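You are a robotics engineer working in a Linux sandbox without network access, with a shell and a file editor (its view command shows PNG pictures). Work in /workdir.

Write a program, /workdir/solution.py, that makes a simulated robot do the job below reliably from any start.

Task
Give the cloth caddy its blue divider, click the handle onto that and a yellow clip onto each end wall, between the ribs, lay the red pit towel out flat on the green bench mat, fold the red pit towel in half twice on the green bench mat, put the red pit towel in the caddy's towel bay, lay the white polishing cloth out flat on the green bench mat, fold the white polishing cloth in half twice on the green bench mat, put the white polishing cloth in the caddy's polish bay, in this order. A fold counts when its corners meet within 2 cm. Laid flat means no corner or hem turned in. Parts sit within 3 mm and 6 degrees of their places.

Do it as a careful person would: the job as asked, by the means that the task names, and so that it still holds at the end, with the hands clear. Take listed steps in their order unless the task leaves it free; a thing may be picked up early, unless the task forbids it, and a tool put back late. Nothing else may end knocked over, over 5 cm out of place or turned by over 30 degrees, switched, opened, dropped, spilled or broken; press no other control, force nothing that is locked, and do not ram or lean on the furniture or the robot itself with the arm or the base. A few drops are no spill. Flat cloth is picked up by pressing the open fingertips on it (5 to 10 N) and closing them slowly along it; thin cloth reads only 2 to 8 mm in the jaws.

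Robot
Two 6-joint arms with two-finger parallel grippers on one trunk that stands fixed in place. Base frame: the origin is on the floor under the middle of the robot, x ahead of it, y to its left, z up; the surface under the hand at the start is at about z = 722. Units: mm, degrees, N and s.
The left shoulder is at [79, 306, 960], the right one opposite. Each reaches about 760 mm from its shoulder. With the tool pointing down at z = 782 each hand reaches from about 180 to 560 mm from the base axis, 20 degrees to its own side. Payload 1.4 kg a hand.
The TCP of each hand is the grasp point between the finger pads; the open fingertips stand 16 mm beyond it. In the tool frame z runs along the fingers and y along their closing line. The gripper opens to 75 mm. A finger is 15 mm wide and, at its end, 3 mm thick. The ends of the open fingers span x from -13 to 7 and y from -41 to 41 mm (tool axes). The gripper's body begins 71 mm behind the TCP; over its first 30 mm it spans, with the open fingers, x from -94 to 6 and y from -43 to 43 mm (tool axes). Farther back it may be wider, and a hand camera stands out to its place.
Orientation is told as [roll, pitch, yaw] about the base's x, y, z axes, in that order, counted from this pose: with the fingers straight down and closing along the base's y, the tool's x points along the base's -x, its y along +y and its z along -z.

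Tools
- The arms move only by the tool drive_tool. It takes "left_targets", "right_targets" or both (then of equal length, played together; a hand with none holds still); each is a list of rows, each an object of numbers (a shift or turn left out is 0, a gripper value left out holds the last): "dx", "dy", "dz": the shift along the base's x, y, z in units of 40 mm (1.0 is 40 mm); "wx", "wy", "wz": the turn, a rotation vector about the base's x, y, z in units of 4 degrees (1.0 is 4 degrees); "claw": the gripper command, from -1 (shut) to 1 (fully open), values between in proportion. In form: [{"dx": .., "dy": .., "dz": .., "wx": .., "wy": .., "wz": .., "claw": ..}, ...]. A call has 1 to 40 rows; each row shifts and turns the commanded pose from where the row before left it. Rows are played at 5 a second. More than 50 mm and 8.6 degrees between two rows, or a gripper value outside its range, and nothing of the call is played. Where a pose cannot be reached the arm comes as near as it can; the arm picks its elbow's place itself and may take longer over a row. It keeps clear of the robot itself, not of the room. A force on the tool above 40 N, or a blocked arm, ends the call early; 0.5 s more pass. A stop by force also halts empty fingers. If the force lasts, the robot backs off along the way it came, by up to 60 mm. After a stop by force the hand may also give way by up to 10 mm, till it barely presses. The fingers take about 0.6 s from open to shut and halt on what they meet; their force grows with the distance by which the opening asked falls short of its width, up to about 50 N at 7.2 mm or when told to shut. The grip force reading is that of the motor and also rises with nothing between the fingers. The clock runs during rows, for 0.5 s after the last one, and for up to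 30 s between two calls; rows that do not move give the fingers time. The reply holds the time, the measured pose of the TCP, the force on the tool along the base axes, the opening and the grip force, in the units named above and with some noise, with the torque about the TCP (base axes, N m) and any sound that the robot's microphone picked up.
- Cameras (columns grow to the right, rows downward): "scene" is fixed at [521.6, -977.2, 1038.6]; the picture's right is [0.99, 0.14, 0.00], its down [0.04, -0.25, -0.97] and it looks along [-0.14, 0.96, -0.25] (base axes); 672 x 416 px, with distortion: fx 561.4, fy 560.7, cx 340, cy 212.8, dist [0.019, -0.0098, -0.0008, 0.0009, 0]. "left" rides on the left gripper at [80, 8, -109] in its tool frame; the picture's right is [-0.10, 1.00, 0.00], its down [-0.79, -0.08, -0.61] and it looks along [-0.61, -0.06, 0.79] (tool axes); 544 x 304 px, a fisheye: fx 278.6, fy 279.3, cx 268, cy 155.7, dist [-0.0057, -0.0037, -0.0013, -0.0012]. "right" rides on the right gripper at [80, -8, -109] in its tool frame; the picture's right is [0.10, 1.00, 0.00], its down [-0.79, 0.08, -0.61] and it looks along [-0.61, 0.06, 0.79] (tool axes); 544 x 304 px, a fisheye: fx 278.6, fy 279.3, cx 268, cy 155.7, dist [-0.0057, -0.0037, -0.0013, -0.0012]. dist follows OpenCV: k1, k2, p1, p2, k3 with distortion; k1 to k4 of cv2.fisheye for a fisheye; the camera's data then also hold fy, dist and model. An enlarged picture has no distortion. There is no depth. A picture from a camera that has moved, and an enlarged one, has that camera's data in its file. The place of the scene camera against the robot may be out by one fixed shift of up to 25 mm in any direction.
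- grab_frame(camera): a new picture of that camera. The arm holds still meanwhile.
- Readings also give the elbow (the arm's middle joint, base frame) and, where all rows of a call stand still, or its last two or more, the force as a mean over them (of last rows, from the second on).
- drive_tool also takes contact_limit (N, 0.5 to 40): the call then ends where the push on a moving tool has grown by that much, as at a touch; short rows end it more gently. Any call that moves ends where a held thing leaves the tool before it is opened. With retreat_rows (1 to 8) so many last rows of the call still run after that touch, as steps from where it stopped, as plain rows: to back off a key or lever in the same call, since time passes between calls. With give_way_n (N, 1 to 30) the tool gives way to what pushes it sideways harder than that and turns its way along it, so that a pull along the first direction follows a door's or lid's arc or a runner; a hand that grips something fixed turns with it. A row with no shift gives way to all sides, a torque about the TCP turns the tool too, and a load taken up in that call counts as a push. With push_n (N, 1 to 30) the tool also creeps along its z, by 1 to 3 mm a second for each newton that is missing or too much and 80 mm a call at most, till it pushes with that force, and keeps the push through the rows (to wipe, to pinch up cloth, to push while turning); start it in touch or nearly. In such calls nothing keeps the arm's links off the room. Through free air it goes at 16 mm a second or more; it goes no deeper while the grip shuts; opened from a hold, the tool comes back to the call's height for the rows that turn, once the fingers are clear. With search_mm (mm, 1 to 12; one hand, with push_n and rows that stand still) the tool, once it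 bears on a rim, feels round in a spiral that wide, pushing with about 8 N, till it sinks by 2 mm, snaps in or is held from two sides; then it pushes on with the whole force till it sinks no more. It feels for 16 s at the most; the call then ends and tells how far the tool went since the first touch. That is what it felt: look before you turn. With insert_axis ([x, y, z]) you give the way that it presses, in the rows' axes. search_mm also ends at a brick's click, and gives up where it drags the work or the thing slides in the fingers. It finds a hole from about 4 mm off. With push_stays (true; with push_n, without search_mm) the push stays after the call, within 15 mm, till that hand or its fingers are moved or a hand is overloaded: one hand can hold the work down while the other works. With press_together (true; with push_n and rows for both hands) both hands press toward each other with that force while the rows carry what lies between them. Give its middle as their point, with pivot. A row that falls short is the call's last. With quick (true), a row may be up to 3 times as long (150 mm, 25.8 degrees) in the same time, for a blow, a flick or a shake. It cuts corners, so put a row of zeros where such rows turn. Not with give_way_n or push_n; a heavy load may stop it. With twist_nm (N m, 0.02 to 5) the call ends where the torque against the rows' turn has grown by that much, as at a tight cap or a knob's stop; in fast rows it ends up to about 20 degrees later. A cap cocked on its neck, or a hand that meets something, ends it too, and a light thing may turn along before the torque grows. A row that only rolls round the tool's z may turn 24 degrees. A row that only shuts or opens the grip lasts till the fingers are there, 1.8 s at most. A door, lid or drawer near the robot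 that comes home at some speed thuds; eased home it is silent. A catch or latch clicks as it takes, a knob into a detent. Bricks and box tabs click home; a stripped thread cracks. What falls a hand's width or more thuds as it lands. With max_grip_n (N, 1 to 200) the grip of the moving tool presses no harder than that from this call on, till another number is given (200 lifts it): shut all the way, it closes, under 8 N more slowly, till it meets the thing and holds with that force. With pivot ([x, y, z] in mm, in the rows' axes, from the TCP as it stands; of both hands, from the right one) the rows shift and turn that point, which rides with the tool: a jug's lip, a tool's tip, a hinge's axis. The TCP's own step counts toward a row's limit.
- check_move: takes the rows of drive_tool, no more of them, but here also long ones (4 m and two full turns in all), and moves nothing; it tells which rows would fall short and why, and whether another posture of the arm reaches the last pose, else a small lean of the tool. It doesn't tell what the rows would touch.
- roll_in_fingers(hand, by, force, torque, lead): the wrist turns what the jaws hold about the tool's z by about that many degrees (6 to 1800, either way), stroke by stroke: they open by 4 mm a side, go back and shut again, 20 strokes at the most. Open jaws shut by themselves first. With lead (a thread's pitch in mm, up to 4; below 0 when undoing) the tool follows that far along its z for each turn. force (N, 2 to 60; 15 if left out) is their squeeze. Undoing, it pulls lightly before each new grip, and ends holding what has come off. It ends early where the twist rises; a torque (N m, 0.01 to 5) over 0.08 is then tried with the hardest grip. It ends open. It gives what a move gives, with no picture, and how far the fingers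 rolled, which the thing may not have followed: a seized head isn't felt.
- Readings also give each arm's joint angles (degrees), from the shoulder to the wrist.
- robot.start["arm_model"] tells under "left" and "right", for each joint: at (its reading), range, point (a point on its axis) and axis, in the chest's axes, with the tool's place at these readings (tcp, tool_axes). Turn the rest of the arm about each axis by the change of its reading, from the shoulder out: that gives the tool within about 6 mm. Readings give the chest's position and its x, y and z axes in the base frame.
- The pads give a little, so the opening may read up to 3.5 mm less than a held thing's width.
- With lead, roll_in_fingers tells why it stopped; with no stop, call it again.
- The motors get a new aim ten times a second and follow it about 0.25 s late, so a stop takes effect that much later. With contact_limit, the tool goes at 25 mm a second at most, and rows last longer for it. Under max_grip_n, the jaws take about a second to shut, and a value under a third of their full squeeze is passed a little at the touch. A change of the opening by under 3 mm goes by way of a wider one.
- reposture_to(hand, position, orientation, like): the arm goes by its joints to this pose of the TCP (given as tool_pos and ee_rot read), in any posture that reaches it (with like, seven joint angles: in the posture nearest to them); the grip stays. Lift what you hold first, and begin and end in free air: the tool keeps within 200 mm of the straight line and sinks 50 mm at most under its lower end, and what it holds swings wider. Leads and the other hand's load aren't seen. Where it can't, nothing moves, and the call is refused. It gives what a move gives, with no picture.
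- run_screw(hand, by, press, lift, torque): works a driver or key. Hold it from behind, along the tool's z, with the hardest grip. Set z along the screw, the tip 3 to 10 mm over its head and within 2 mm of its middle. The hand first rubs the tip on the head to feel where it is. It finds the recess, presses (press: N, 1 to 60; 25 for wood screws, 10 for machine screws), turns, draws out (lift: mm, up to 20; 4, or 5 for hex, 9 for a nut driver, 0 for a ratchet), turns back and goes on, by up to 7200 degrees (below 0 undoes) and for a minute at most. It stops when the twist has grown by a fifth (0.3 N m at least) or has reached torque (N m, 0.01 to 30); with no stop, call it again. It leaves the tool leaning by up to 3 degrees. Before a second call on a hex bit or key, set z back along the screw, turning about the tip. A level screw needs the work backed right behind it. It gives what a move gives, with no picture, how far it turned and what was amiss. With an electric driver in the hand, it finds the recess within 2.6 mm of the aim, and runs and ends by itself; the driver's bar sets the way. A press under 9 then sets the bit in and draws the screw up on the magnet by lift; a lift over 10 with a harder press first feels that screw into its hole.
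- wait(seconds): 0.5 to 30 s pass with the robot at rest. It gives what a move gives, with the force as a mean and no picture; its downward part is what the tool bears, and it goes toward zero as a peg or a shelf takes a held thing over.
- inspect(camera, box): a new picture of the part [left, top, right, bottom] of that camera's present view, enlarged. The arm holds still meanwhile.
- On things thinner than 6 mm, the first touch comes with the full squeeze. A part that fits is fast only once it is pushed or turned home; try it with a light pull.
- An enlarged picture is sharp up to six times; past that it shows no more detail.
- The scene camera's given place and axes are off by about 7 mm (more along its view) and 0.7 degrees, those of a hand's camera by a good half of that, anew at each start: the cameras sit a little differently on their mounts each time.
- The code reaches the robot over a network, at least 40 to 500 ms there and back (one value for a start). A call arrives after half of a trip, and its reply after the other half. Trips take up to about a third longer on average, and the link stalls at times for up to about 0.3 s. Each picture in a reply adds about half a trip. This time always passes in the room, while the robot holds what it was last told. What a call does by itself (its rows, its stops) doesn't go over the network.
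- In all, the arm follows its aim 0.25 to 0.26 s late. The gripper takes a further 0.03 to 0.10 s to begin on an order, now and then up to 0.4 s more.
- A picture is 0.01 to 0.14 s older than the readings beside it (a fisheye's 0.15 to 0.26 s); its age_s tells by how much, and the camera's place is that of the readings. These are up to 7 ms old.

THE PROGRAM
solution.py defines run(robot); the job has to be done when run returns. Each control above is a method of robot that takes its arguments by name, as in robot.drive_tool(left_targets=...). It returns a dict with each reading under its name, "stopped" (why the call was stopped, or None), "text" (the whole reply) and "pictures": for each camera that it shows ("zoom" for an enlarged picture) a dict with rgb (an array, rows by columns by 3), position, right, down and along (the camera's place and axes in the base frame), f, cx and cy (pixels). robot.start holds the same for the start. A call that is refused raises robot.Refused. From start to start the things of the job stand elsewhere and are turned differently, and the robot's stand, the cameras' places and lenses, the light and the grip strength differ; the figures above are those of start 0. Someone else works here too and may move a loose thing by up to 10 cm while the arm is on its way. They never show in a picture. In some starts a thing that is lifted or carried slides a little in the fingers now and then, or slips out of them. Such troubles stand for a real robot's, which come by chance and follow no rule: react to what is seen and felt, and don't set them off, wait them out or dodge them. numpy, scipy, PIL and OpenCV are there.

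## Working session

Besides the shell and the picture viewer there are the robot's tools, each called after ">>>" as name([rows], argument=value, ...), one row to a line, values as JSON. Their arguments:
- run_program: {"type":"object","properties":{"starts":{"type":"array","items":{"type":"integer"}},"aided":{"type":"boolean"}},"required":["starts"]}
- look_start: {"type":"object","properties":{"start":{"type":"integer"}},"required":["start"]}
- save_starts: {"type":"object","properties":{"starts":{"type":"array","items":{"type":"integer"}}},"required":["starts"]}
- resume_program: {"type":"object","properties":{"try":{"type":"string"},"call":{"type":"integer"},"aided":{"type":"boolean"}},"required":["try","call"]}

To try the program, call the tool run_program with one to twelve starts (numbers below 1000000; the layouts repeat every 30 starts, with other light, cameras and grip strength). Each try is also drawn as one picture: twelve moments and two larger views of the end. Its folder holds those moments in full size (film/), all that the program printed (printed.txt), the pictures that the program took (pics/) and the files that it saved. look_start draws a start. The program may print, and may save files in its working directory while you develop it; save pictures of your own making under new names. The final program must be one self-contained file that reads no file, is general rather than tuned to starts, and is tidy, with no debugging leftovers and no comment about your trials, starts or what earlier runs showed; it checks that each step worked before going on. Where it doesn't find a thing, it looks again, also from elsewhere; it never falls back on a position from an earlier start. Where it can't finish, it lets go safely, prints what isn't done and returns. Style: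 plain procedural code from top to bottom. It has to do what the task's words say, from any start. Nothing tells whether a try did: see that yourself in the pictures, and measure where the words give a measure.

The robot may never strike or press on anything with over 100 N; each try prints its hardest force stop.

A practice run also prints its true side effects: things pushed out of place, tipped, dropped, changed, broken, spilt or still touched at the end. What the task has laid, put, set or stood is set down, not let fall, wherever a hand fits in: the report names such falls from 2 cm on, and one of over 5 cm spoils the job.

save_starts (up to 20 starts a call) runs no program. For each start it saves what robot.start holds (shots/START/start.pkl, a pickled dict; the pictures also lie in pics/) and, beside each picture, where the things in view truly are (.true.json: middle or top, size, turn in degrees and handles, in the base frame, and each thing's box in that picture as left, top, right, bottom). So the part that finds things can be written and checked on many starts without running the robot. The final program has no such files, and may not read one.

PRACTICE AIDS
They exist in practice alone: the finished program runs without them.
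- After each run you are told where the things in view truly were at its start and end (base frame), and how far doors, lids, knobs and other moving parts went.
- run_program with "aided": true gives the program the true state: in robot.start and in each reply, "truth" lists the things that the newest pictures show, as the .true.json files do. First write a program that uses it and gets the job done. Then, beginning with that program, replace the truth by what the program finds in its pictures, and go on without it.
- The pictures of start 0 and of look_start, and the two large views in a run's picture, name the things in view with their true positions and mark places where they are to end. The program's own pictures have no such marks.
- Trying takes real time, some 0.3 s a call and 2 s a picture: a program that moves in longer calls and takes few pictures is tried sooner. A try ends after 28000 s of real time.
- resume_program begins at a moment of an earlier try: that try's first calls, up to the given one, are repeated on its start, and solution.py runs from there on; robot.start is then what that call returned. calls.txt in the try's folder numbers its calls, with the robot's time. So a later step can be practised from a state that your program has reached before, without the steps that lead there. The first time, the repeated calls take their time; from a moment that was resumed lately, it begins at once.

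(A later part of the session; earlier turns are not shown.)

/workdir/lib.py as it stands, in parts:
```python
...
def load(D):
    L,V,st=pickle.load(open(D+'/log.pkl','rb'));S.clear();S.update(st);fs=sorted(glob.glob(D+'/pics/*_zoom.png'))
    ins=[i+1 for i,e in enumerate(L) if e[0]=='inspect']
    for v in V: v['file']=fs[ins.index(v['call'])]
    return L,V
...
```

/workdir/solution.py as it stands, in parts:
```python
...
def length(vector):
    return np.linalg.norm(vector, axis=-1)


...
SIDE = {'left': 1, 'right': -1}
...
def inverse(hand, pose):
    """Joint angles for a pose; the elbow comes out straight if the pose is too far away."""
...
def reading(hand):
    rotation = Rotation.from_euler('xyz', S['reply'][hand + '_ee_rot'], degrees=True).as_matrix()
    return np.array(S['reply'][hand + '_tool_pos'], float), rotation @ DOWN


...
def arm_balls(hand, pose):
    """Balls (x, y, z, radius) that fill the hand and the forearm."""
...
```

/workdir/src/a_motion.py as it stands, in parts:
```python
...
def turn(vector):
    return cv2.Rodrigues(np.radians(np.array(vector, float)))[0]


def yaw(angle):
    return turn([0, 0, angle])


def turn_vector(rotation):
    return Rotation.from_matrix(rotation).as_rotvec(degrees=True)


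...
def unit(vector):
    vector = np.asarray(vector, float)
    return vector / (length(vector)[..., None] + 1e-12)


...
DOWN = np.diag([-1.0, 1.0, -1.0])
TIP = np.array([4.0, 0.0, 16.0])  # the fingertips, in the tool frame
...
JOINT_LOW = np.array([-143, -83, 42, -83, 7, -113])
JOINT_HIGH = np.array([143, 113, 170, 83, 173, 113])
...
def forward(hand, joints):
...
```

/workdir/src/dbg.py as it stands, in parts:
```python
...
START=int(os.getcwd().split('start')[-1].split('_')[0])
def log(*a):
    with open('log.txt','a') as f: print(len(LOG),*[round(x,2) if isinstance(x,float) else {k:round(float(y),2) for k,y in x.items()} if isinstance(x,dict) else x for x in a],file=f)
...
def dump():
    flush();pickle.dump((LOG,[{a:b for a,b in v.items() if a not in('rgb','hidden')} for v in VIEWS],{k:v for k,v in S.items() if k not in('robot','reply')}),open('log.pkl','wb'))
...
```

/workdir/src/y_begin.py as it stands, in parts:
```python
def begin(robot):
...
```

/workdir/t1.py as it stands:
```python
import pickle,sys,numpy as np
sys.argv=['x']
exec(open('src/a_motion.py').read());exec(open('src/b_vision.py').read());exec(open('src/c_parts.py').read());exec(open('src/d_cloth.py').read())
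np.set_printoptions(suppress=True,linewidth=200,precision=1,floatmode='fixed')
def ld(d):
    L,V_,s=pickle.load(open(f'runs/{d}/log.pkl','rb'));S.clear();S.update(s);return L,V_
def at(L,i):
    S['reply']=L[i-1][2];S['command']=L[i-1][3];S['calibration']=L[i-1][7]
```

View /workdir/v/a.png

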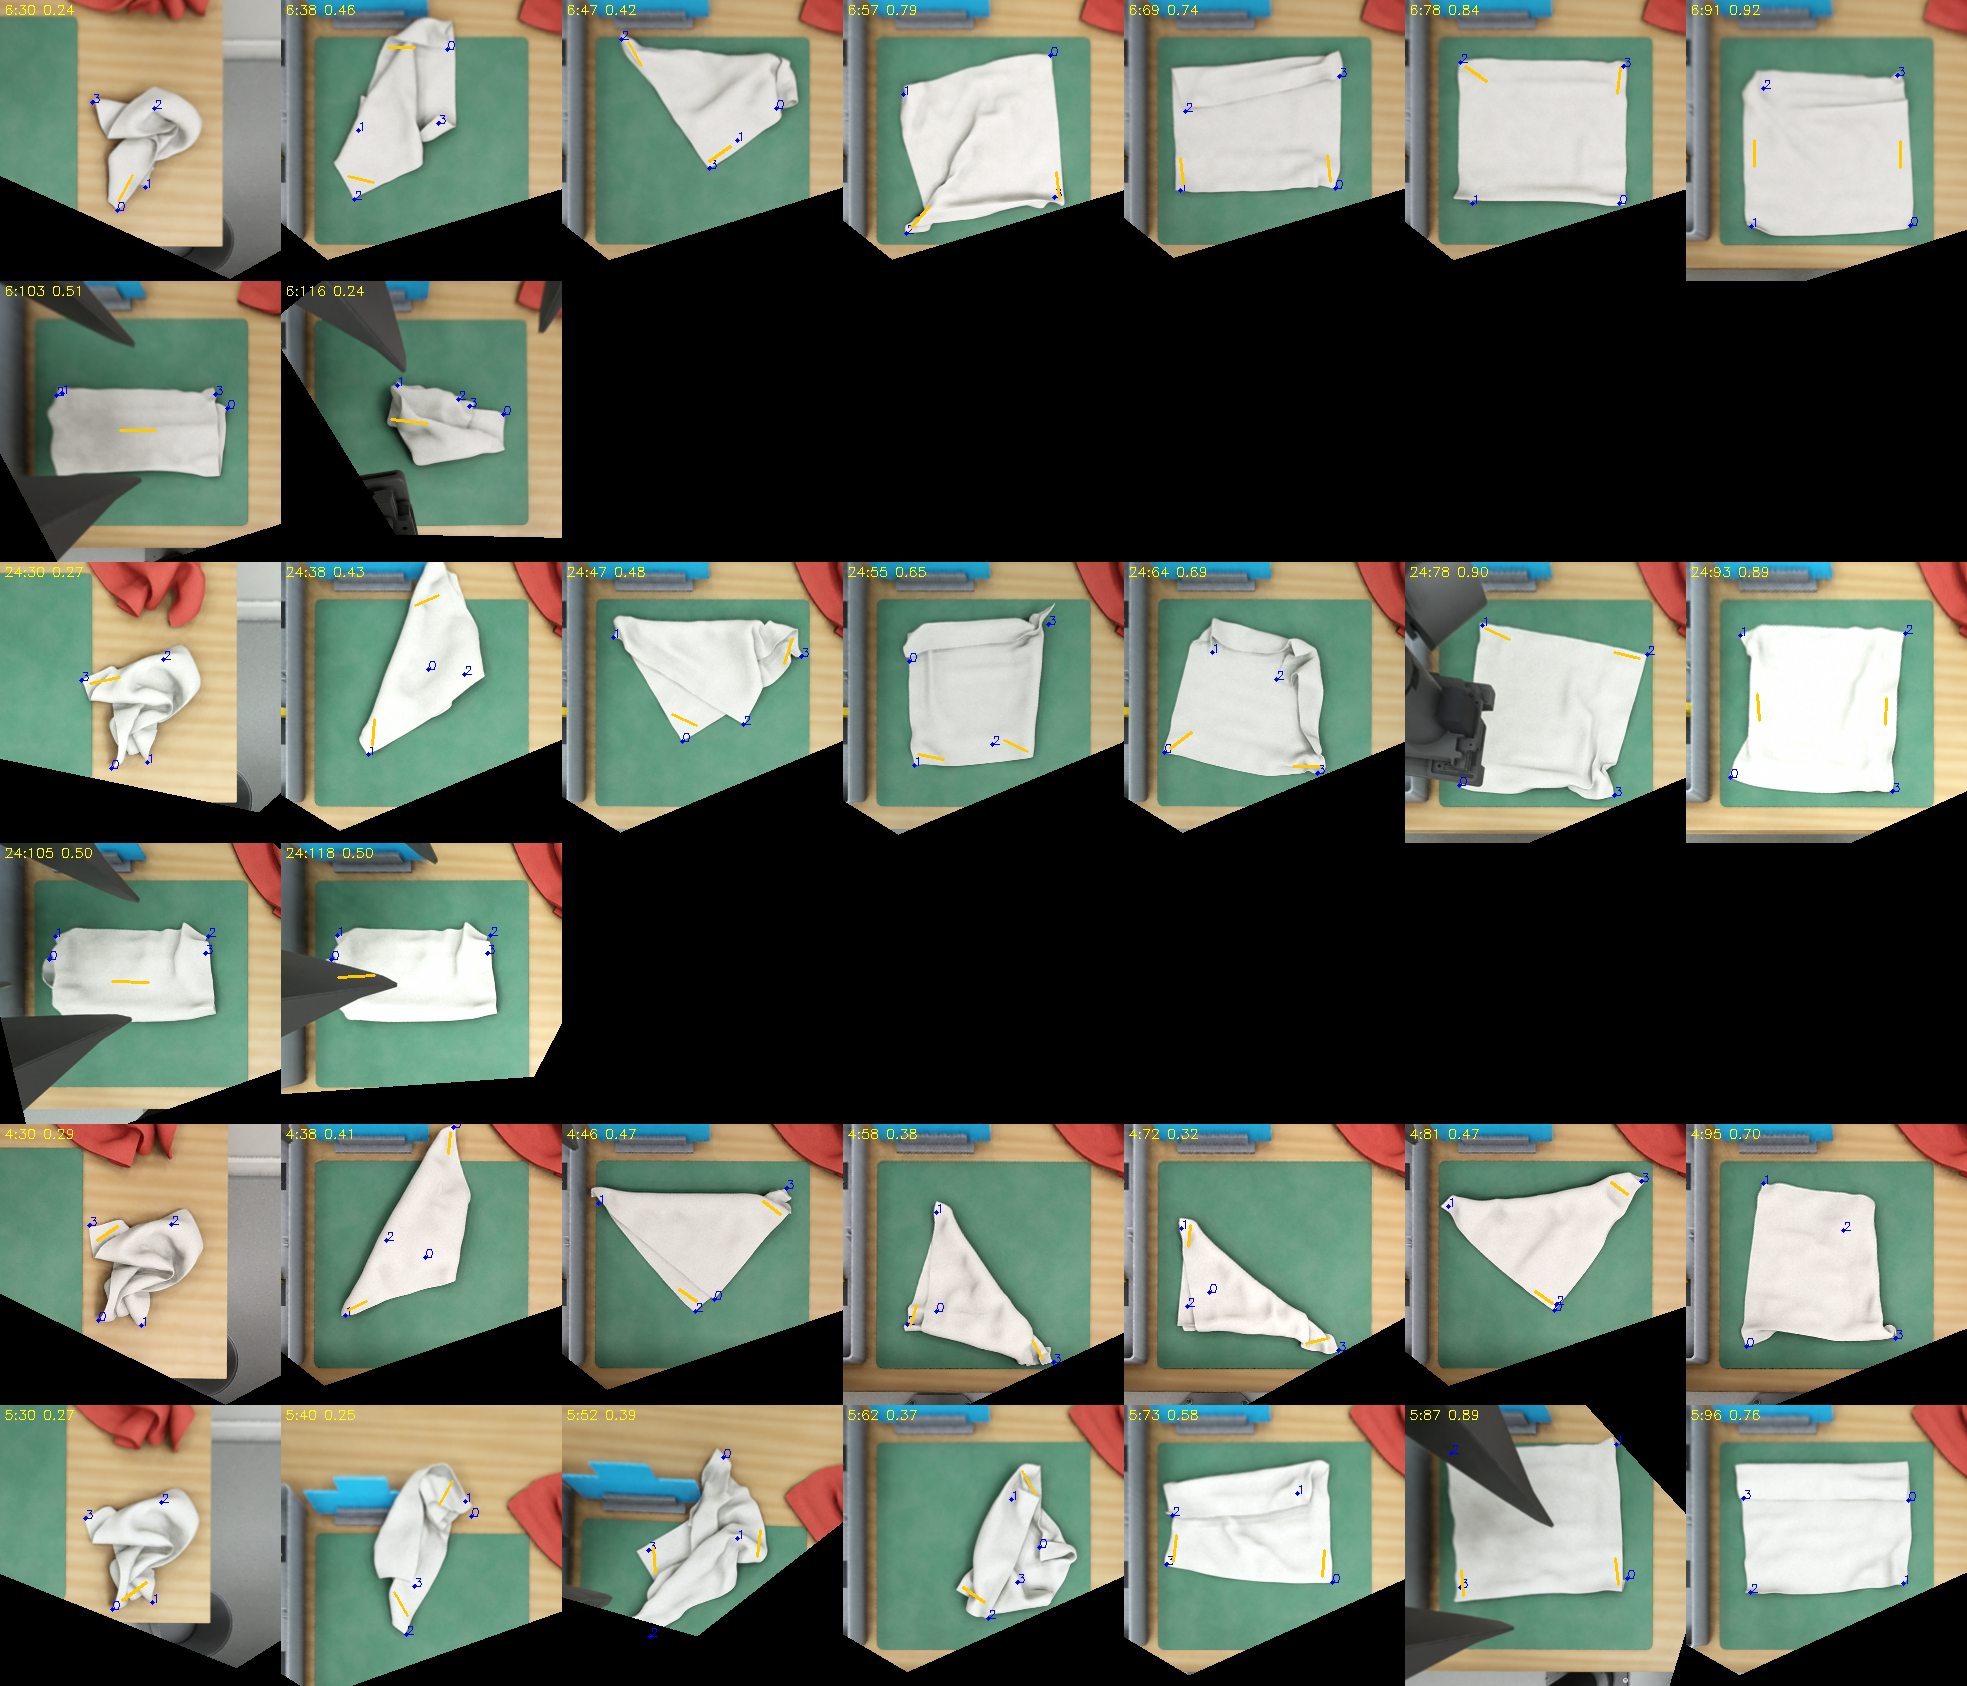

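```bash
cd /workdir; which gcc cc g++ clang tcc; python3 -c "import numba" ; nproc; ls -l --time-style=full-iso runs/009_start6 runs/009_start6/pics/000_scene.png runs/009_start51/log.txt runs/009_start17/log.txt solution.py | cut -c30-120; grep END runs/009*/log.txt | cut -c1-100
cat > t2.py <<'E'
exec(open('t1.py').read())
import glob,re
ok=[]
for d in sorted(glob.glob('runs/009*')):
  L,VW=ld(d[5:]);last=None
  for i,e in enumerate(L):
    if 'left_tool_pos' not in e[2]: continue
    at(L,i+1);P={h:reading(h) for h in SIDE};B={h:arm_balls(h,P[h]) for h in SIDE}
    D=length(B['left'][:, None, :3] - B['right'][:, :3]) - B['left'][:, 3:] - B['right'][:, 3]
    t=e[2]['text']
    if 'would meet' in t or 'near the other' in t:
        k=np.r_[P['left'][0],P['right'][0]]
        if last is None or length(k-last)>40: print(d[9:],i+1,'body' if 'body' in t else 'arm',round(D.min()),np.unravel_index(D.argmin(),D.shape),P['left'][0].round(),inverse('left',P['left']).round(),P['right'][0].round(),inverse('right',P['right']).round())
        last=k
    else: ok.append(D.min())
print(np.sort(ok)[:30])
E
python3 t2.py | sed 's/np.int64//g; s/\.0//g; s/  */ /g'
```

```text
2
43 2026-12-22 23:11:32.726332290 +0000 runs/009_start17/log.txt
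09 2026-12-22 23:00:33.104356636 +0000 runs/009_start51/log.txt
36 1970-01-01 00:00:00.000000000 +0000 runs/009_start6/pics/000_scene.png
02 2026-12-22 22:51:47.445532088 +0000 solution.py



695 1970-01-01 00:00:00.000000000 +0000 calls.txt
096 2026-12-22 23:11:00.059322415 +0000 film
838 1970-01-01 00:00:00.000000000 +0000 film.png
387 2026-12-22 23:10:38.263321618 +0000 log.pkl
699 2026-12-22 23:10:38.256192796 +0000 log.txt
096 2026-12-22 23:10:38.226663688 +0000 pics
  0 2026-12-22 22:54:40.324744304 +0000 printed.txt
402 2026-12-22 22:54:39.786764826 +0000 solution.py
runs/009_start10/log.txt:193 END sim 327.1 real 537.64 cpu 10.99
runs/009_start17/log.txt:375 END sim 628.4 real 975.05 cpu 15.17
runs/009_start18/log.txt:99 END sim 194.2 real 509.65 cpu 15.17
runs/009_start2/log.txt:90 END sim 187.4 real 498.28 cpu 16.24
runs/009_start24/log.txt:130 END sim 307.4 real 838.13 cpu 18.76
runs/009_start25/log.txt:78 END sim 173.8 real 399.48 cpu 13.32
runs/009_start29/log.txt:210 END sim 385.5 real 619.82 cpu 5.79
runs/009_start3/log.txt:131 END sim 281.4 real 765.03 cpu 19.58
runs/009_start4/log.txt:95 END sim 254.9 real 737.86 cpu 16.51
runs/009_start5/log.txt:96 END sim 218.6 real 683.0 cpu 17.32
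runs/009_start51/log.txt:120 END sim 186.3 real 315.8 cpu 5.18
runs/009_start6/log.txt:128 END sim 318.6 real 957.56 cpu 18.59
start18 43 arm 69 ((3), (6)) [ 271 -186 864] [-67 55 50 57 80 -41] [ 540 -220 866] [ 4 49 61 65 90 84]
start18 44 body 81 ((9), (6)) [ 271 -196 806] [-67 61 53 50 79 -43] [ 548 -220 803] [ 4 55 64 57 89 87]
start18 49 arm 79 ((3), (6)) [ 272 -194 842] [-67 56 53 50 83 -26] [ 549 -221 863] [ 4 53 55 70 89 89]
start18 58 arm -33 ((2), (4)) [ 254 -134 1036] [-67 36 46 72 91 13] [ 306 -222 1044] [ 5 -23 113 71 86 105]
start18 62 arm -28 ((2), (4)) [ 206 -138 966] [-67 25 80 46 101 -10] [ 368 -168 999] [ 12 -7 112 48 81 67]
start18 79 body 124 ((2), (4)) [ 184 -81 1010] [-73 25 67 73 92 15] [ 141 -313 955] [-65 -20 138 85 70 15]
start2 37 arm 65 ((3), (4)) [295 -36 917] [-55 38 68 69 90 -3] [ 435 -169 1006] [18 27 64 76 89 5]
start2 49 arm 42 ((2), (3)) [474 -28 862] [-36 49 63 46 106 35] [ 353 -183 801] [ 23 33 105 45 88 -12]
start2 50 arm 36 ((2), (3)) [486 -44 807] [-36 57 62 39 110 40] [ 360 -185 744] [ 22 42 106 35 90 -12]
start2 65 arm 59 ((2), (2)) [316 -58 834] [-52 43 78 53 84 -55] [ 346 -257 890] [ 14 9 114 54 86 -64]
start2 67 arm 51 ((3), (2)) [317 -60 834] [-52 43 78 53 84 -56] [ 357 -235 944] [ 16 6 105 60 85 -47]
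start2 71 arm 42 ((2), (4)) [ 296 -219 867] [-70 52 59 40 64 -51] [ 507 -242 888] [ 7 41 69 58 90 9]
start2 77 arm 13 ((3), (4)) [ 300 -221 885] [-66 54 49 45 86 -12] [ 430 -164 1031] [19 26 60 79 89 3]
start24 73 arm 53 ((3), (2)) [361 -48 817] [-52 56 59 64 94 44] [ 397 -235 907] [11 21 95 57 89 -1]
start24 99 arm -2 ((2), (2)) [467 -67 791] [-47 60 60 38 82 35] [ 462 -254 792] [ 15 34 108 28 95 -78]
start24 102 arm 15 ((2), (2)) [474 -68 818] [-46 58 57 41 82 28] [ 468 -249 886] [ 14 24 99 42 94 -67]
start25 47 arm 20 ((2), (9)) [ 347 -151 866] [-61 43 74 32 71 -27] [ 581 -213 834] [ 12 35 111 -20 102 10]
start25 52 arm 22 ((2), (9)) [ 356 -162 903] [-61 43 67 37 70 -28] [ 589 -212 899] [ 12 28 106 -11 102 10]
start25 55 arm 28 ((2), (9)) [ 344 -139 891] [-60 39 76 35 73 -26] [ 575 -215 842] [ 12 33 110 -15 101 9]
start25 68 arm 23 ((2), (9)) [ 355 -164 908] [-61 43 67 37 70 -28] [ 590 -209 913] [ 13 26 106 -10 102 10]
start25 71 arm 27 ((2), (9)) [ 344 -131 894] [-60 38 77 35 73 -27] [ 578 -212 843] [ 13 33 111 -18 102 10]
start3 49 arm 31 ((2), (1)) [ 464 -112 883] [-45 50 60 35 90 -4] [ 417 -213 990] [13 24 73 75 90 7]
start3 65 body 99 ((2), (2)) [ 288 -110 760] [-62 54 76 49 71 -96] [ 257 -312 767] [ -4 16 142 21 87 -8]
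start3 66 arm 73 ((2), (0)) [ 291 -103 824] [-60 49 70 53 81 -40] [ 396 -229 978] [12 15 87 67 90 3]
start3 80 body 61 ((2), (2)) [ 256 -135 749] [-60 60 68 49 92 -67] [ 252 -326 746] [ -1 18 148 14 86 -50]
start3 81 arm 29 ((2), (2)) [ 265 -129 826] [-62 56 57 61 90 -28] [ 282 -300 891] [ 5 3 123 56 89 -31]
start3 104 body 39 ((2), (4)) [ 303 -105 790] [-75 50 95 9 42 18] [ 304 -338 780] [-28 7 165 -18 76 72]
start3 113 arm 12 ((2), (9)) [301 119 907] [-37 18 101 61 89 -2] [331 -66 757] [ 42 53 83 59 104 52]
start5 44 arm 19 ((2), (3)) [ 495 -139 872] [-46 60 46 36 91 14] [ 642 -200 873] [ 13 54 55 39 89 -48]
start5 49 arm 37 ((2), (1)) [ 475 -132 894] [-47 54 50 38 91 11] [ 553 -207 1008] [ 13 32 60 55 93 -23]
start5 82 arm 14 ((2), (2)) [320 -53 844] [-53 53 59 67 93 1] [ 349 -252 869] [ 16 12 117 48 89 -57]
start6 98 arm 18 ((2), (2)) [ 336 -106 825] [-68 54 68 44 56 16] [ 346 -319 863] [ 6 -11 149 13 92 -78]
start6 112 arm -35 ((2), (4)) [ 333 -103 828] [-68 54 68 46 57 16] [ 425 -215 799] [ 22 51 78 62 117 24]
start6 115 arm 4 ((3), (4)) [ 334 -105 829] [-68 54 67 46 57 15] [ 415 -223 903] [ 21 33 81 68 114 21]
start6 124 arm 16 ((8), (6)) [ 335 -107 833] [-68 54 67 46 57 15] [413 50 939] [ 48 43 55 63 89 -44]
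start6 125 arm 3 ((3), (4)) [ 336 -107 833] [-68 54 67 46 57 15] [371 -81 925] [ 38 23 89 56 91 -20]
[-31.4 -29.9 -28.3 -28.1 -27.5 -27.2 -24.2 -22.4 -7.9 0.2 0.9 1.2 2 5.8 6.3 7 7.6 8.4 10.3 12.3 13.9 14.2 14.2 14.9 15.3 17.4 18.4 18.5 19.4 20.7]which: no gcc in (/usr/local/sbin:/usr/local/bin:/usr/sbin:/usr/bin:/sbin:/bin)
which: no cc in (/usr/local/sbin:/usr/local/bin:/usr/sbin:/usr/bin:/sbin:/bin)
which: no g++ in (/usr/local/sbin:/usr/local/bin:/usr/sbin:/usr/bin:/sbin:/bin)
which: no clang in (/usr/local/sbin:/usr/local/bin:/usr/sbin:/usr/bin:/sbin:/bin)
which: no tcc in (/usr/local/sbin:/usr/local/bin:/usr/sbin:/usr/bin:/sbin:/bin)
Traceback (most recent call last):
  File "<string>", line 1, in <module>
    import numba
ModuleNotFoundError: No module named 'numba'
```

```bash
cd /workdir; cat > src/e6.py <<'E'
LIMIT=260
def main(robot):
    begin(robot);rng=np.random.default_rng(START);out=[];r=robot.r
    def rnd(hand,lo,hi):
        for _ in range(2000):
            p=rng.uniform(lo,hi);p[2]=724+abs(p[2]-724)*rng.random()
            R=turn(unit(np.r_[rng.normal(size=2),0])*rng.uniform(0,55)*rng.random()**.5)@yaw(rng.uniform(-180,180))@DOWN
            q=inverse(hand,(p-R@TIP,R))
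            if (q>JOINT_LOW+3).all() and (q<JOINT_HIGH-3).all(): return q
    t0=time.time()
    for n in range(3000):
        if time.time()-t0>170: break
        a={'left':rnd('left',[250,150,724],[450,330,1000]),'right':rnd('right',[150,-420,724],[620,-100,1100])}
        b={'left':rnd('left',[170,-280,724],[620,-20,1100]),'right':a['right']}
        k=n%6
        if k in(3,4): a={'left':rnd('left',[230,-170,724],[620,130,1100]),'right':rnd('right',[250,-560,724],[450,-440,1000])};b={'left':a['left'],'right':rnd('right',[170,-330,724],[620,60,1100])}
        if k==5: a['right']=rnd('right',[150,-650,824],[300,-550,1000]);b={'left':rnd('left',[100,-250,724],[330,0,1100]),'right':a['right']}
        rows={}
        for h in SIDE:
            P=[reading(h)]+[forward(h,a[h]+(b[h]-a[h])*s) for s in np.r_[0,.15,np.linspace(.3,1,38)]]
            rows[h+'_targets']=[dict(zip(('dx','dy','dz','wx','wy','wz'),np.r_[(q[0]-p[0])/40,turn_vector(q[1]@p[1].T)/4].tolist())) for p,q in zip(P,P[1:])]
        try: t=r.check_move(**rows)['text']
        except r.Refused as e: t='REFUSED '+str(e)
        out.append((a,b,t))
    pickle.dump(out,open('coll.pkl','wb'));log(len(out))
E
./build.sh e6; cat build.sh
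```

```text
#!/bin/bash
# ./build.sh e3  -> experiment ; ./build.sh -> final
cd /workdir/src
if [ -n "$1" ]; then cat [a-d]_*.py y_*.py dbg.py $1.py > ../solution.py; else cat [a-d]_*.py y_*.py z_*.py > ../solution.py; fi
```

>>> run_program(starts=[0,1,2,3,4,5], aided=true)

```text
start 0: the program ran to its end; ended at 79 s after 185 calls; force stops 0; side effects: none; picture: runs/010_start0/film.png
truly, at the start (base frame, mm): blue divider middle [625.0, -100.0, 757.0], turned -90.0 degrees; carrying handle middle [335.0, 93.0, 736.0], turned -90.0 degrees; yellow label clip middle [412.0, 131.0, 735.0], turned -90.0 degrees; yellow label clip middle [426.0, 54.0, 735.0], turned 91.0 degrees; red pit towel middle [673.0, -449.0, 739.0], its own corners [[630.0, -424.0, 725.0], [612.0, -538.0, 728.0], [759.0, -400.0, 725.0], [642.0, -322.0, 726.0]], 40% lying open; green bench mat top [435.0, -175.0, 724.0], turned -90.0 degrees; caddy's towel bay top [549.0, 93.0, 726.0], turned -90.0 degrees; white polishing cloth middle [355.0, -444.0, 739.0], its own corners [[276.0, -385.0, 742.0], [272.0, -447.0, 736.0], [431.0, -481.0, 723.0], [404.0, -357.0, 723.0]], 25% lying open; caddy's polish bay top [371.0, 93.0, 726.0], turned -90.0 degrees; green club t-shirt middle [418.0, 356.0, 748.0], its own corners (two of the hem, then the upper outer ends) [[524.0, 305.0, 724.0], [429.0, 400.0, 724.0], [426.0, 369.0, 728.0], [461.0, 267.0, 723.0]], the middle of its top edge [352.0, 372.0, 726.0], 22% lying open; folded blue t-shirt middle [688.0, 364.0, 753.0], turned -89.0 degrees; folded blue t-shirt middle [685.0, 367.0, 732.0], turned -91.0 degrees; cloth caddy middle [460.0, 93.0, 744.0], turned -90.0 degrees
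truly, at the end (base frame, mm): blue divider middle [625.0, -100.0, 757.0], turned -90.0 degrees; carrying handle middle [335.0, 93.0, 736.0], turned -90.0 degrees; yellow label clip middle [412.0, 131.0, 735.0], turned -90.0 degrees; yellow label clip middle [426.0, 54.0, 735.0], turned 91.0 degrees; red pit towel middle [673.0, -449.0, 739.0], its own corners [[630.0, -424.0, 725.0], [612.0, -538.0, 728.0], [759.0, -400.0, 725.0], [642.0, -322.0, 726.0]], 40% lying open; green bench mat top [435.0, -175.0, 724.0], turned -90.0 degrees; caddy's towel bay top [549.0, 93.0, 726.0], turned -90.0 degrees; white polishing cloth middle [355.0, -444.0, 739.0], its own corners [[276.0, -385.0, 742.0], [272.0, -447.0, 736.0], [431.0, -481.0, 723.0], [404.0, -357.0, 723.0]], 25% lying open; caddy's polish bay top [371.0, 93.0, 726.0], turned -90.0 degrees; green club t-shirt middle [418.0, 356.0, 748.0], its own corners (two of the hem, then the upper outer ends) [[524.0, 305.0, 724.0], [429.0, 400.0, 724.0], [426.0, 369.0, 728.0], [461.0, 267.0, 723.0]], the middle of its top edge [352.0, 372.0, 726.0], 22% lying open; folded blue t-shirt middle [688.0, 364.0, 753.0], turned -89.0 degrees; folded blue t-shirt middle [685.0, 367.0, 732.0], turned -91.0 degrees; cloth caddy middle [460.0, 93.0, 744.0], turned -90.0 degrees

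start 1: the program ran to its end; ended at 75 s after 183 calls; force stops 0; side effects: none; picture: runs/010_start1/film.png
truly, at the start (base frame, mm): blue divider middle [575.0, -150.0, 757.0], turned -90.0 degrees; carrying handle middle [285.0, 43.0, 736.0], turned -90.0 degrees; yellow label clip middle [347.0, 64.0, 735.0], turned 147.0 degrees; yellow label clip middle [362.0, 5.0, 735.0], turned -90.0 degrees; red pit towel middle [607.0, -461.0, 740.0], its own corners [[581.0, -412.0, 726.0], [517.0, -519.0, 725.0], [729.0, -517.0, 727.0], [652.0, -339.0, 726.0]], 44% lying open; green bench mat top [385.0, -225.0, 724.0], turned -90.0 degrees; caddy's towel bay top [499.0, 43.0, 726.0], turned -90.0 degrees; white polishing cloth middle [372.0, -487.0, 737.0], its own corners [[312.0, -423.0, 723.0], [294.0, -476.0, 736.0], [440.0, -542.0, 723.0], [450.0, -437.0, 723.0]], 26% lying open; caddy's polish bay top [321.0, 43.0, 726.0], turned -90.0 degrees; cloth caddy middle [410.0, 43.0, 744.0], turned -90.0 degrees; green club t-shirt middle [367.0, 307.0, 748.0], its own corners (two of the hem, then the upper outer ends) [[474.0, 255.0, 724.0], [379.0, 350.0, 724.0], [376.0, 319.0, 728.0], [411.0, 218.0, 723.0]], the middle of its top edge [301.0, 322.0, 726.0], 22% lying open
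truly, at the end (base frame, mm): blue divider middle [575.0, -150.0, 757.0], turned -90.0 degrees; carrying handle middle [285.0, 43.0, 736.0], turned -90.0 degrees; yellow label clip middle [347.0, 64.0, 735.0], turned 147.0 degrees; yellow label clip middle [362.0, 5.0, 735.0], turned -90.0 degrees; red pit towel middle [607.0, -461.0, 740.0], its own corners [[581.0, -412.0, 726.0], [517.0, -519.0, 725.0], [729.0, -517.0, 727.0], [652.0, -339.0, 726.0]], 44% lying open; green bench mat top [385.0, -225.0, 724.0], turned -90.0 degrees; caddy's towel bay top [499.0, 43.0, 726.0], turned -90.0 degrees; white polishing cloth middle [372.0, -487.0, 737.0], its own corners [[312.0, -423.0, 723.0], [294.0, -476.0, 736.0], [440.0, -542.0, 723.0], [450.0, -437.0, 723.0]], 26% lying open; caddy's polish bay top [321.0, 43.0, 726.0], turned -90.0 degrees; cloth caddy middle [410.0, 43.0, 744.0], turned -90.0 degrees; green club t-shirt middle [367.0, 307.0, 748.0], its own corners (two of the hem, then the upper outer ends) [[474.0, 255.0, 724.0], [379.0, 350.0, 724.0], [376.0, 319.0, 728.0], [411.0, 218.0, 723.0]], the middle of its top edge [301.0, 322.0, 726.0], 22% lying open

start 2: the program ran to its end; ended at 50 s after 264 calls; force stops 0; side effects: none; picture: runs/010_start2/film.png
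truly, at the start (base frame, mm): blue divider middle [625.0, -100.0, 757.0], turned -90.0 degrees; carrying handle middle [360.0, 104.0, 736.0], turned -96.0 degrees; yellow label clip middle [412.0, 131.0, 735.0], turned -90.0 degrees; yellow label clip middle [412.0, 55.0, 735.0], turned -90.0 degrees; red pit towel middle [631.0, -401.0, 735.0], its own corners [[546.0, -362.0, 725.0], [527.0, -452.0, 729.0], [731.0, -437.0, 725.0], [710.0, -268.0, 727.0]], 54% lying open; green bench mat top [435.0, -175.0, 724.0], turned -90.0 degrees; caddy's towel bay top [549.0, 93.0, 726.0], turned -90.0 degrees; white polishing cloth middle [337.0, -419.0, 741.0], its own corners [[248.0, -371.0, 738.0], [260.0, -432.0, 737.0], [400.0, -450.0, 723.0], [383.0, -341.0, 723.0]], 24% lying open; caddy's polish bay top [371.0, 93.0, 726.0], turned -90.0 degrees; green club t-shirt middle [417.0, 357.0, 748.0], its own corners (two of the hem, then the upper outer ends) [[524.0, 305.0, 724.0], [429.0, 400.0, 724.0], [426.0, 369.0, 728.0], [461.0, 268.0, 723.0]], the middle of its top edge [351.0, 372.0, 726.0], 22% lying open; folded blue t-shirt middle [688.0, 364.0, 753.0], turned -89.0 degrees; folded blue t-shirt middle [685.0, 368.0, 732.0], turned -91.0 degrees; cloth caddy middle [460.0, 93.0, 744.0], turned -90.0 degrees
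truly, at the end (base frame, mm): blue divider middle [625.0, -100.0, 757.0], turned -90.0 degrees; carrying handle middle [360.0, 104.0, 736.0], turned -96.0 degrees; yellow label clip middle [412.0, 131.0, 735.0], turned -90.0 degrees; yellow label clip middle [412.0, 55.0, 735.0], turned -90.0 degrees; red pit towel middle [631.0, -401.0, 735.0], its own corners [[546.0, -362.0, 725.0], [527.0, -452.0, 729.0], [731.0, -437.0, 725.0], [710.0, -268.0, 727.0]], 54% lying open; green bench mat top [435.0, -175.0, 724.0], turned -90.0 degrees; caddy's towel bay top [549.0, 93.0, 726.0], turned -90.0 degrees; white polishing cloth middle [337.0, -419.0, 741.0], its own corners [[248.0, -371.0, 738.0], [260.0, -432.0, 737.0], [400.0, -450.0, 723.0], [383.0, -341.0, 723.0]], 24% lying open; caddy's polish bay top [371.0, 93.0, 726.0], turned -90.0 degrees; green club t-shirt middle [417.0, 357.0, 748.0], its own corners (two of the hem, then the upper outer ends) [[524.0, 305.0, 724.0], [429.0, 400.0, 724.0], [426.0, 369.0, 728.0], [461.0, 268.0, 723.0]], the middle of its top edge [351.0, 372.0, 726.0], 22% lying open; folded blue t-shirt middle [688.0, 364.0, 753.0], turned -89.0 degrees; folded blue t-shirt middle [685.0, 368.0, 732.0], turned -91.0 degrees; cloth caddy middle [460.0, 93.0, 744.0], turned -90.0 degrees

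start 3: the program ran to its end; ended at 48 s after 234 calls; force stops 0; side effects: none; picture: runs/010_start3/film.png
truly, at the start (base frame, mm): blue divider middle [575.0, -150.0, 757.0], turned -90.0 degrees; carrying handle middle [285.0, 43.0, 736.0], turned -90.0 degrees; yellow label clip middle [362.0, 81.0, 735.0], turned -90.0 degrees; yellow label clip middle [377.0, -8.0, 735.0], turned -49.0 degrees; red pit towel middle [543.0, -477.0, 737.0], its own corners [[452.0, -440.0, 725.0], [441.0, -527.0, 730.0], [644.0, -511.0, 725.0], [623.0, -349.0, 727.0]], 52% lying open; green bench mat top [385.0, -225.0, 724.0], turned -90.0 degrees; caddy's towel bay top [499.0, 43.0, 726.0], turned -90.0 degrees; white polishing cloth middle [321.0, -480.0, 740.0], its own corners [[242.0, -424.0, 723.0], [245.0, -488.0, 739.0], [408.0, -521.0, 723.0], [393.0, -417.0, 741.0]], 27% lying open; caddy's polish bay top [321.0, 43.0, 726.0], turned -90.0 degrees; cloth caddy middle [410.0, 43.0, 744.0], turned -90.0 degrees; green club t-shirt middle [367.0, 307.0, 748.0], its own corners (two of the hem, then the upper outer ends) [[474.0, 255.0, 724.0], [379.0, 350.0, 724.0], [376.0, 319.0, 728.0], [411.0, 218.0, 723.0]], the middle of its top edge [301.0, 322.0, 726.0], 22% lying open
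truly, at the end (base frame, mm): blue divider middle [575.0, -150.0, 757.0], turned -90.0 degrees; carrying handle middle [285.0, 43.0, 736.0], turned -90.0 degrees; yellow label clip middle [362.0, 81.0, 735.0], turned -90.0 degrees; yellow label clip middle [377.0, -8.0, 735.0], turned -49.0 degrees; red pit towel middle [543.0, -477.0, 737.0], its own corners [[452.0, -440.0, 725.0], [441.0, -527.0, 730.0], [644.0, -511.0, 725.0], [623.0, -349.0, 727.0]], 52% lying open; green bench mat top [385.0, -225.0, 724.0], turned -90.0 degrees; caddy's towel bay top [499.0, 43.0, 726.0], turned -90.0 degrees; white polishing cloth middle [321.0, -480.0, 740.0], its own corners [[242.0, -424.0, 723.0], [245.0, -488.0, 739.0], [408.0, -521.0, 723.0], [393.0, -417.0, 741.0]], 27% lying open; caddy's polish bay top [321.0, 43.0, 726.0], turned -90.0 degrees; cloth caddy middle [410.0, 43.0, 744.0], turned -90.0 degrees; green club t-shirt middle [367.0, 307.0, 748.0], its own corners (two of the hem, then the upper outer ends) [[474.0, 255.0, 724.0], [379.0, 350.0, 724.0], [376.0, 319.0, 728.0], [411.0, 218.0, 723.0]], the middle of its top edge [301.0, 322.0, 726.0], 22% lying open

start 4: the program ran to its end; ended at 58 s after 218 calls; force stops 0; side effects: none; picture: runs/010_start4/film.png
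truly, at the start (base frame, mm): blue divider middle [575.0, -150.0, 757.0], turned -90.0 degrees; carrying handle middle [285.0, 43.0, 736.0], turned -90.0 degrees; yellow label clip middle [362.0, 81.0, 735.0], turned -90.0 degrees; yellow label clip middle [362.0, 5.0, 735.0], turned -90.0 degrees; red pit towel middle [609.0, -449.0, 737.0], its own corners [[523.0, -430.0, 725.0], [525.0, -525.0, 730.0], [716.0, -459.0, 725.0], [651.0, -302.0, 726.0]], 51% lying open; green bench mat top [385.0, -225.0, 724.0], turned -90.0 degrees; caddy's towel bay top [499.0, 43.0, 726.0], turned -90.0 degrees; white polishing cloth middle [357.0, -480.0, 738.0], its own corners [[277.0, -415.0, 735.0], [270.0, -481.0, 735.0], [425.0, -526.0, 723.0], [423.0, -400.0, 723.0]], 29% lying open; caddy's polish bay top [321.0, 43.0, 726.0], turned -90.0 degrees; cloth caddy middle [410.0, 43.0, 744.0], turned -90.0 degrees; green club t-shirt middle [368.0, 306.0, 748.0], its own corners (two of the hem, then the upper outer ends) [[474.0, 255.0, 724.0], [379.0, 350.0, 724.0], [376.0, 319.0, 728.0], [411.0, 217.0, 723.0]], the middle of its top edge [302.0, 322.0, 726.0], 22% lying open
truly, at the end (base frame, mm): blue divider middle [575.0, -150.0, 757.0], turned -90.0 degrees; carrying handle middle [285.0, 43.0, 736.0], turned -90.0 degrees; yellow label clip middle [362.0, 81.0, 735.0], turned -90.0 degrees; yellow label clip middle [362.0, 5.0, 735.0], turned -90.0 degrees; red pit towel middle [609.0, -449.0, 737.0], its own corners [[523.0, -430.0, 725.0], [525.0, -525.0, 730.0], [716.0, -459.0, 725.0], [651.0, -302.0, 726.0]], 51% lying open; green bench mat top [385.0, -225.0, 724.0], turned -90.0 degrees; caddy's towel bay top [499.0, 43.0, 726.0], turned -90.0 degrees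; white polishing cloth middle [357.0, -480.0, 738.0], its own corners [[277.0, -415.0, 735.0], [270.0, -481.0, 735.0], [425.0, -526.0, 723.0], [423.0, -400.0, 723.0]], 29% lying open; caddy's polish bay top [321.0, 43.0, 726.0], turned -90.0 degrees; cloth caddy middle [410.0, 43.0, 744.0], turned -90.0 degrees; green club t-shirt middle [368.0, 306.0, 748.0], its own corners (two of the hem, then the upper outer ends) [[474.0, 255.0, 724.0], [379.0, 350.0, 724.0], [376.0, 319.0, 728.0], [411.0, 217.0, 723.0]], the middle of its top edge [302.0, 322.0, 726.0], 22% lying open

start 5: the program ran to its end; ended at 19 s after 293 calls; force stops 0; side effects: none; picture: runs/010_start5/film.png
truly, at the start (base frame, mm): blue divider middle [625.0, -100.0, 757.0], turned -90.0 degrees; carrying handle middle [335.0, 93.0, 736.0], turned -90.0 degrees; yellow label clip middle [412.0, 131.0, 735.0], turned -90.0 degrees; yellow label clip middle [397.0, 69.0, 735.0], turned 35.0 degrees; red pit towel middle [590.0, -450.0, 739.0], its own corners [[515.0, -415.0, 725.0], [500.0, -510.0, 728.0], [693.0, -465.0, 726.0], [636.0, -305.0, 727.0]], 47% lying open; green bench mat top [435.0, -175.0, 724.0], turned -90.0 degrees; caddy's towel bay top [549.0, 93.0, 726.0], turned -90.0 degrees; white polishing cloth middle [351.0, -456.0, 739.0], its own corners [[260.0, -411.0, 732.0], [270.0, -473.0, 735.0], [424.0, -486.0, 723.0], [400.0, -369.0, 723.0]], 27% lying open; caddy's polish bay top [371.0, 93.0, 726.0], turned -90.0 degrees; green club t-shirt middle [417.0, 357.0, 748.0], its own corners (two of the hem, then the upper outer ends) [[524.0, 305.0, 724.0], [429.0, 400.0, 724.0], [426.0, 369.0, 728.0], [461.0, 268.0, 723.0]], the middle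 of its top edge [351.0, 372.0, 726.0], 22% lying open; folded blue t-shirt middle [688.0, 364.0, 753.0], turned -89.0 degrees; folded blue t-shirt middle [685.0, 368.0, 732.0], turned -91.0 degrees; cloth caddy middle [460.0, 93.0, 744.0], turned -90.0 degrees
truly, at the end (base frame, mm): blue divider middle [625.0, -100.0, 757.0], turned -90.0 degrees; carrying handle middle [335.0, 93.0, 736.0], turned -90.0 degrees; yellow label clip middle [412.0, 131.0, 735.0], turned -90.0 degrees; yellow label clip middle [397.0, 69.0, 735.0], turned 35.0 degrees; red pit towel middle [590.0, -450.0, 739.0], its own corners [[515.0, -415.0, 725.0], [500.0, -510.0, 728.0], [693.0, -465.0, 726.0], [636.0, -305.0, 727.0]], 47% lying open; green bench mat top [435.0, -175.0, 724.0], turned -90.0 degrees; caddy's towel bay top [549.0, 93.0, 726.0], turned -90.0 degrees; white polishing cloth middle [351.0, -456.0, 739.0], its own corners [[260.0, -411.0, 732.0], [270.0, -473.0, 735.0], [424.0, -486.0, 723.0], [400.0, -369.0, 723.0]], 27% lying open; caddy's polish bay top [371.0, 93.0, 726.0], turned -90.0 degrees; green club t-shirt middle [417.0, 357.0, 748.0], its own corners (two of the hem, then the upper outer ends) [[524.0, 305.0, 724.0], [429.0, 400.0, 724.0], [426.0, 369.0, 728.0], [461.0, 268.0, 723.0]], the middle of its top edge [351.0, 372.0, 726.0], 22% lying open; folded blue t-shirt middle [688.0, 364.0, 753.0], turned -89.0 degrees; folded blue t-shirt middle [685.0, 368.0, 732.0], turned -91.0 degrees; cloth caddy middle [460.0, 93.0, 744.0], turned -90.0 degrees
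```

```bash
cd /workdir; cat runs/010*/log.txt | cut -c1-400; python3 -c "
import pickle
o=pickle.load(open('runs/010_start0/coll.pkl','rb'))
for a,b,t in o[:14]: print(repr(t[:420]))"
```

```text
0 185
0 END sim 0.0 real 170.12 cpu 2.49
0 183
0 END sim 0.0 real 170.2 cpu 2.53
0 264
0 END sim 0.0 real 170.51 cpu 3.45
0 234
0 END sim 0.0 real 170.74 cpu 3.09
0 218
0 END sim 0.0 real 170.49 cpu 2.94
0 293
0 END sim 0.0 real 170.51 cpu 3.77
'left hand would fall short: row 20, 21, 22, 23, 24, 25, 26, 27, 28, 29, 30, 31, 32, 33, 34, 35, 36, 37, 38, 39, 40 (row 20: the arm would meet the other arm; short by 7.0 mm and 2.0 degrees; no clear posture reaches the last pose from here; it does with the tool turned by [-19.0, 21.0, 8.0] degrees about the base axes)'
"left hand would fall short: row 38, 39, 40 (row 38: the arm would meet the robot's body; short by 5.0 mm and 1.0 degrees; no clear posture reaches the last pose from here; it does with the tool turned by [-23.0, 18.0, -4.0] degrees about the base axes)"
"left hand would fall short: row 28, 29, 30, 31, 32, 33, 34, 35, 36, 37, 38, 39, 40 (row 28: the arm would meet the other arm; short by 6.0 mm and 3.0 degrees; no clear posture reaches the last pose from here)\nright hand would fall short: row 1, 2, 3, 4, 5, 6, 7, 8, 9, 10, 11, 12, 13, 14, 15, 16, 17, 18, 19, 20, 21, 22, 23, 24, 25, 26, 27, 28 (row 1: the arm would meet the robot's body; short by 50.0 mm and 22.0 degre"
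'every row is in reach'
"right hand would fall short: row 36, 37, 38, 39, 40 (row 36: the arm would meet the robot's body; short by 10.0 mm and 2.0 degrees; no clear posture reaches the last pose from here)"
'every row is in reach'
'every row is in reach'
"right hand would fall short: row 1, 2, 3, 4, 5, 6, 7, 8, 9, 10, 11, 12, 13, 14, 15, 16, 17, 18, 19, 20, 21, 22, 23, 24, 25, 26, 27, 28, 29, 30, 31, 32, 33, 34, 35, 36, 37, 38, 39, 40 (row 1: the arm would meet the robot's body; short by 36.0 mm and 9.0 degrees; no clear posture reaches the last pose from here; it does with the tool turned by [-10.0, 11.0, -2.0] degrees about the base axes)"
'every row is in reach'
'right hand would fall short: row 38, 39, 40 (row 38: the arm would meet the other arm; short by 9.0 mm and 3.0 degrees; another posture of the arm reaches the last pose)'
'every row is in reach'
'every row is in reach'
"left hand would fall short: row 29, 30, 31, 32, 33, 34, 35, 36, 37, 38, 39, 40 (row 29: the arm would meet the robot's body; short by 9.0 mm and 2.0 degrees; no clear posture reaches the last pose from here; it does with the tool turned by [-10.0, 10.0, -5.0] degrees about the base axes)"
"right hand would fall short: row 1, 2, 3, 4, 5, 6, 7, 8, 9, 10, 11, 12, 13, 14, 15, 16, 17, 18, 19, 20, 21, 22, 23, 24, 25, 26, 27, 28, 29, 30, 31, 32, 33, 34, 35, 36, 37, 38, 39, 40 (row 1: the arm would meet the robot's body; short by 100.0 mm and 22.0 degrees; no clear posture reaches the last pose from here)"
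```

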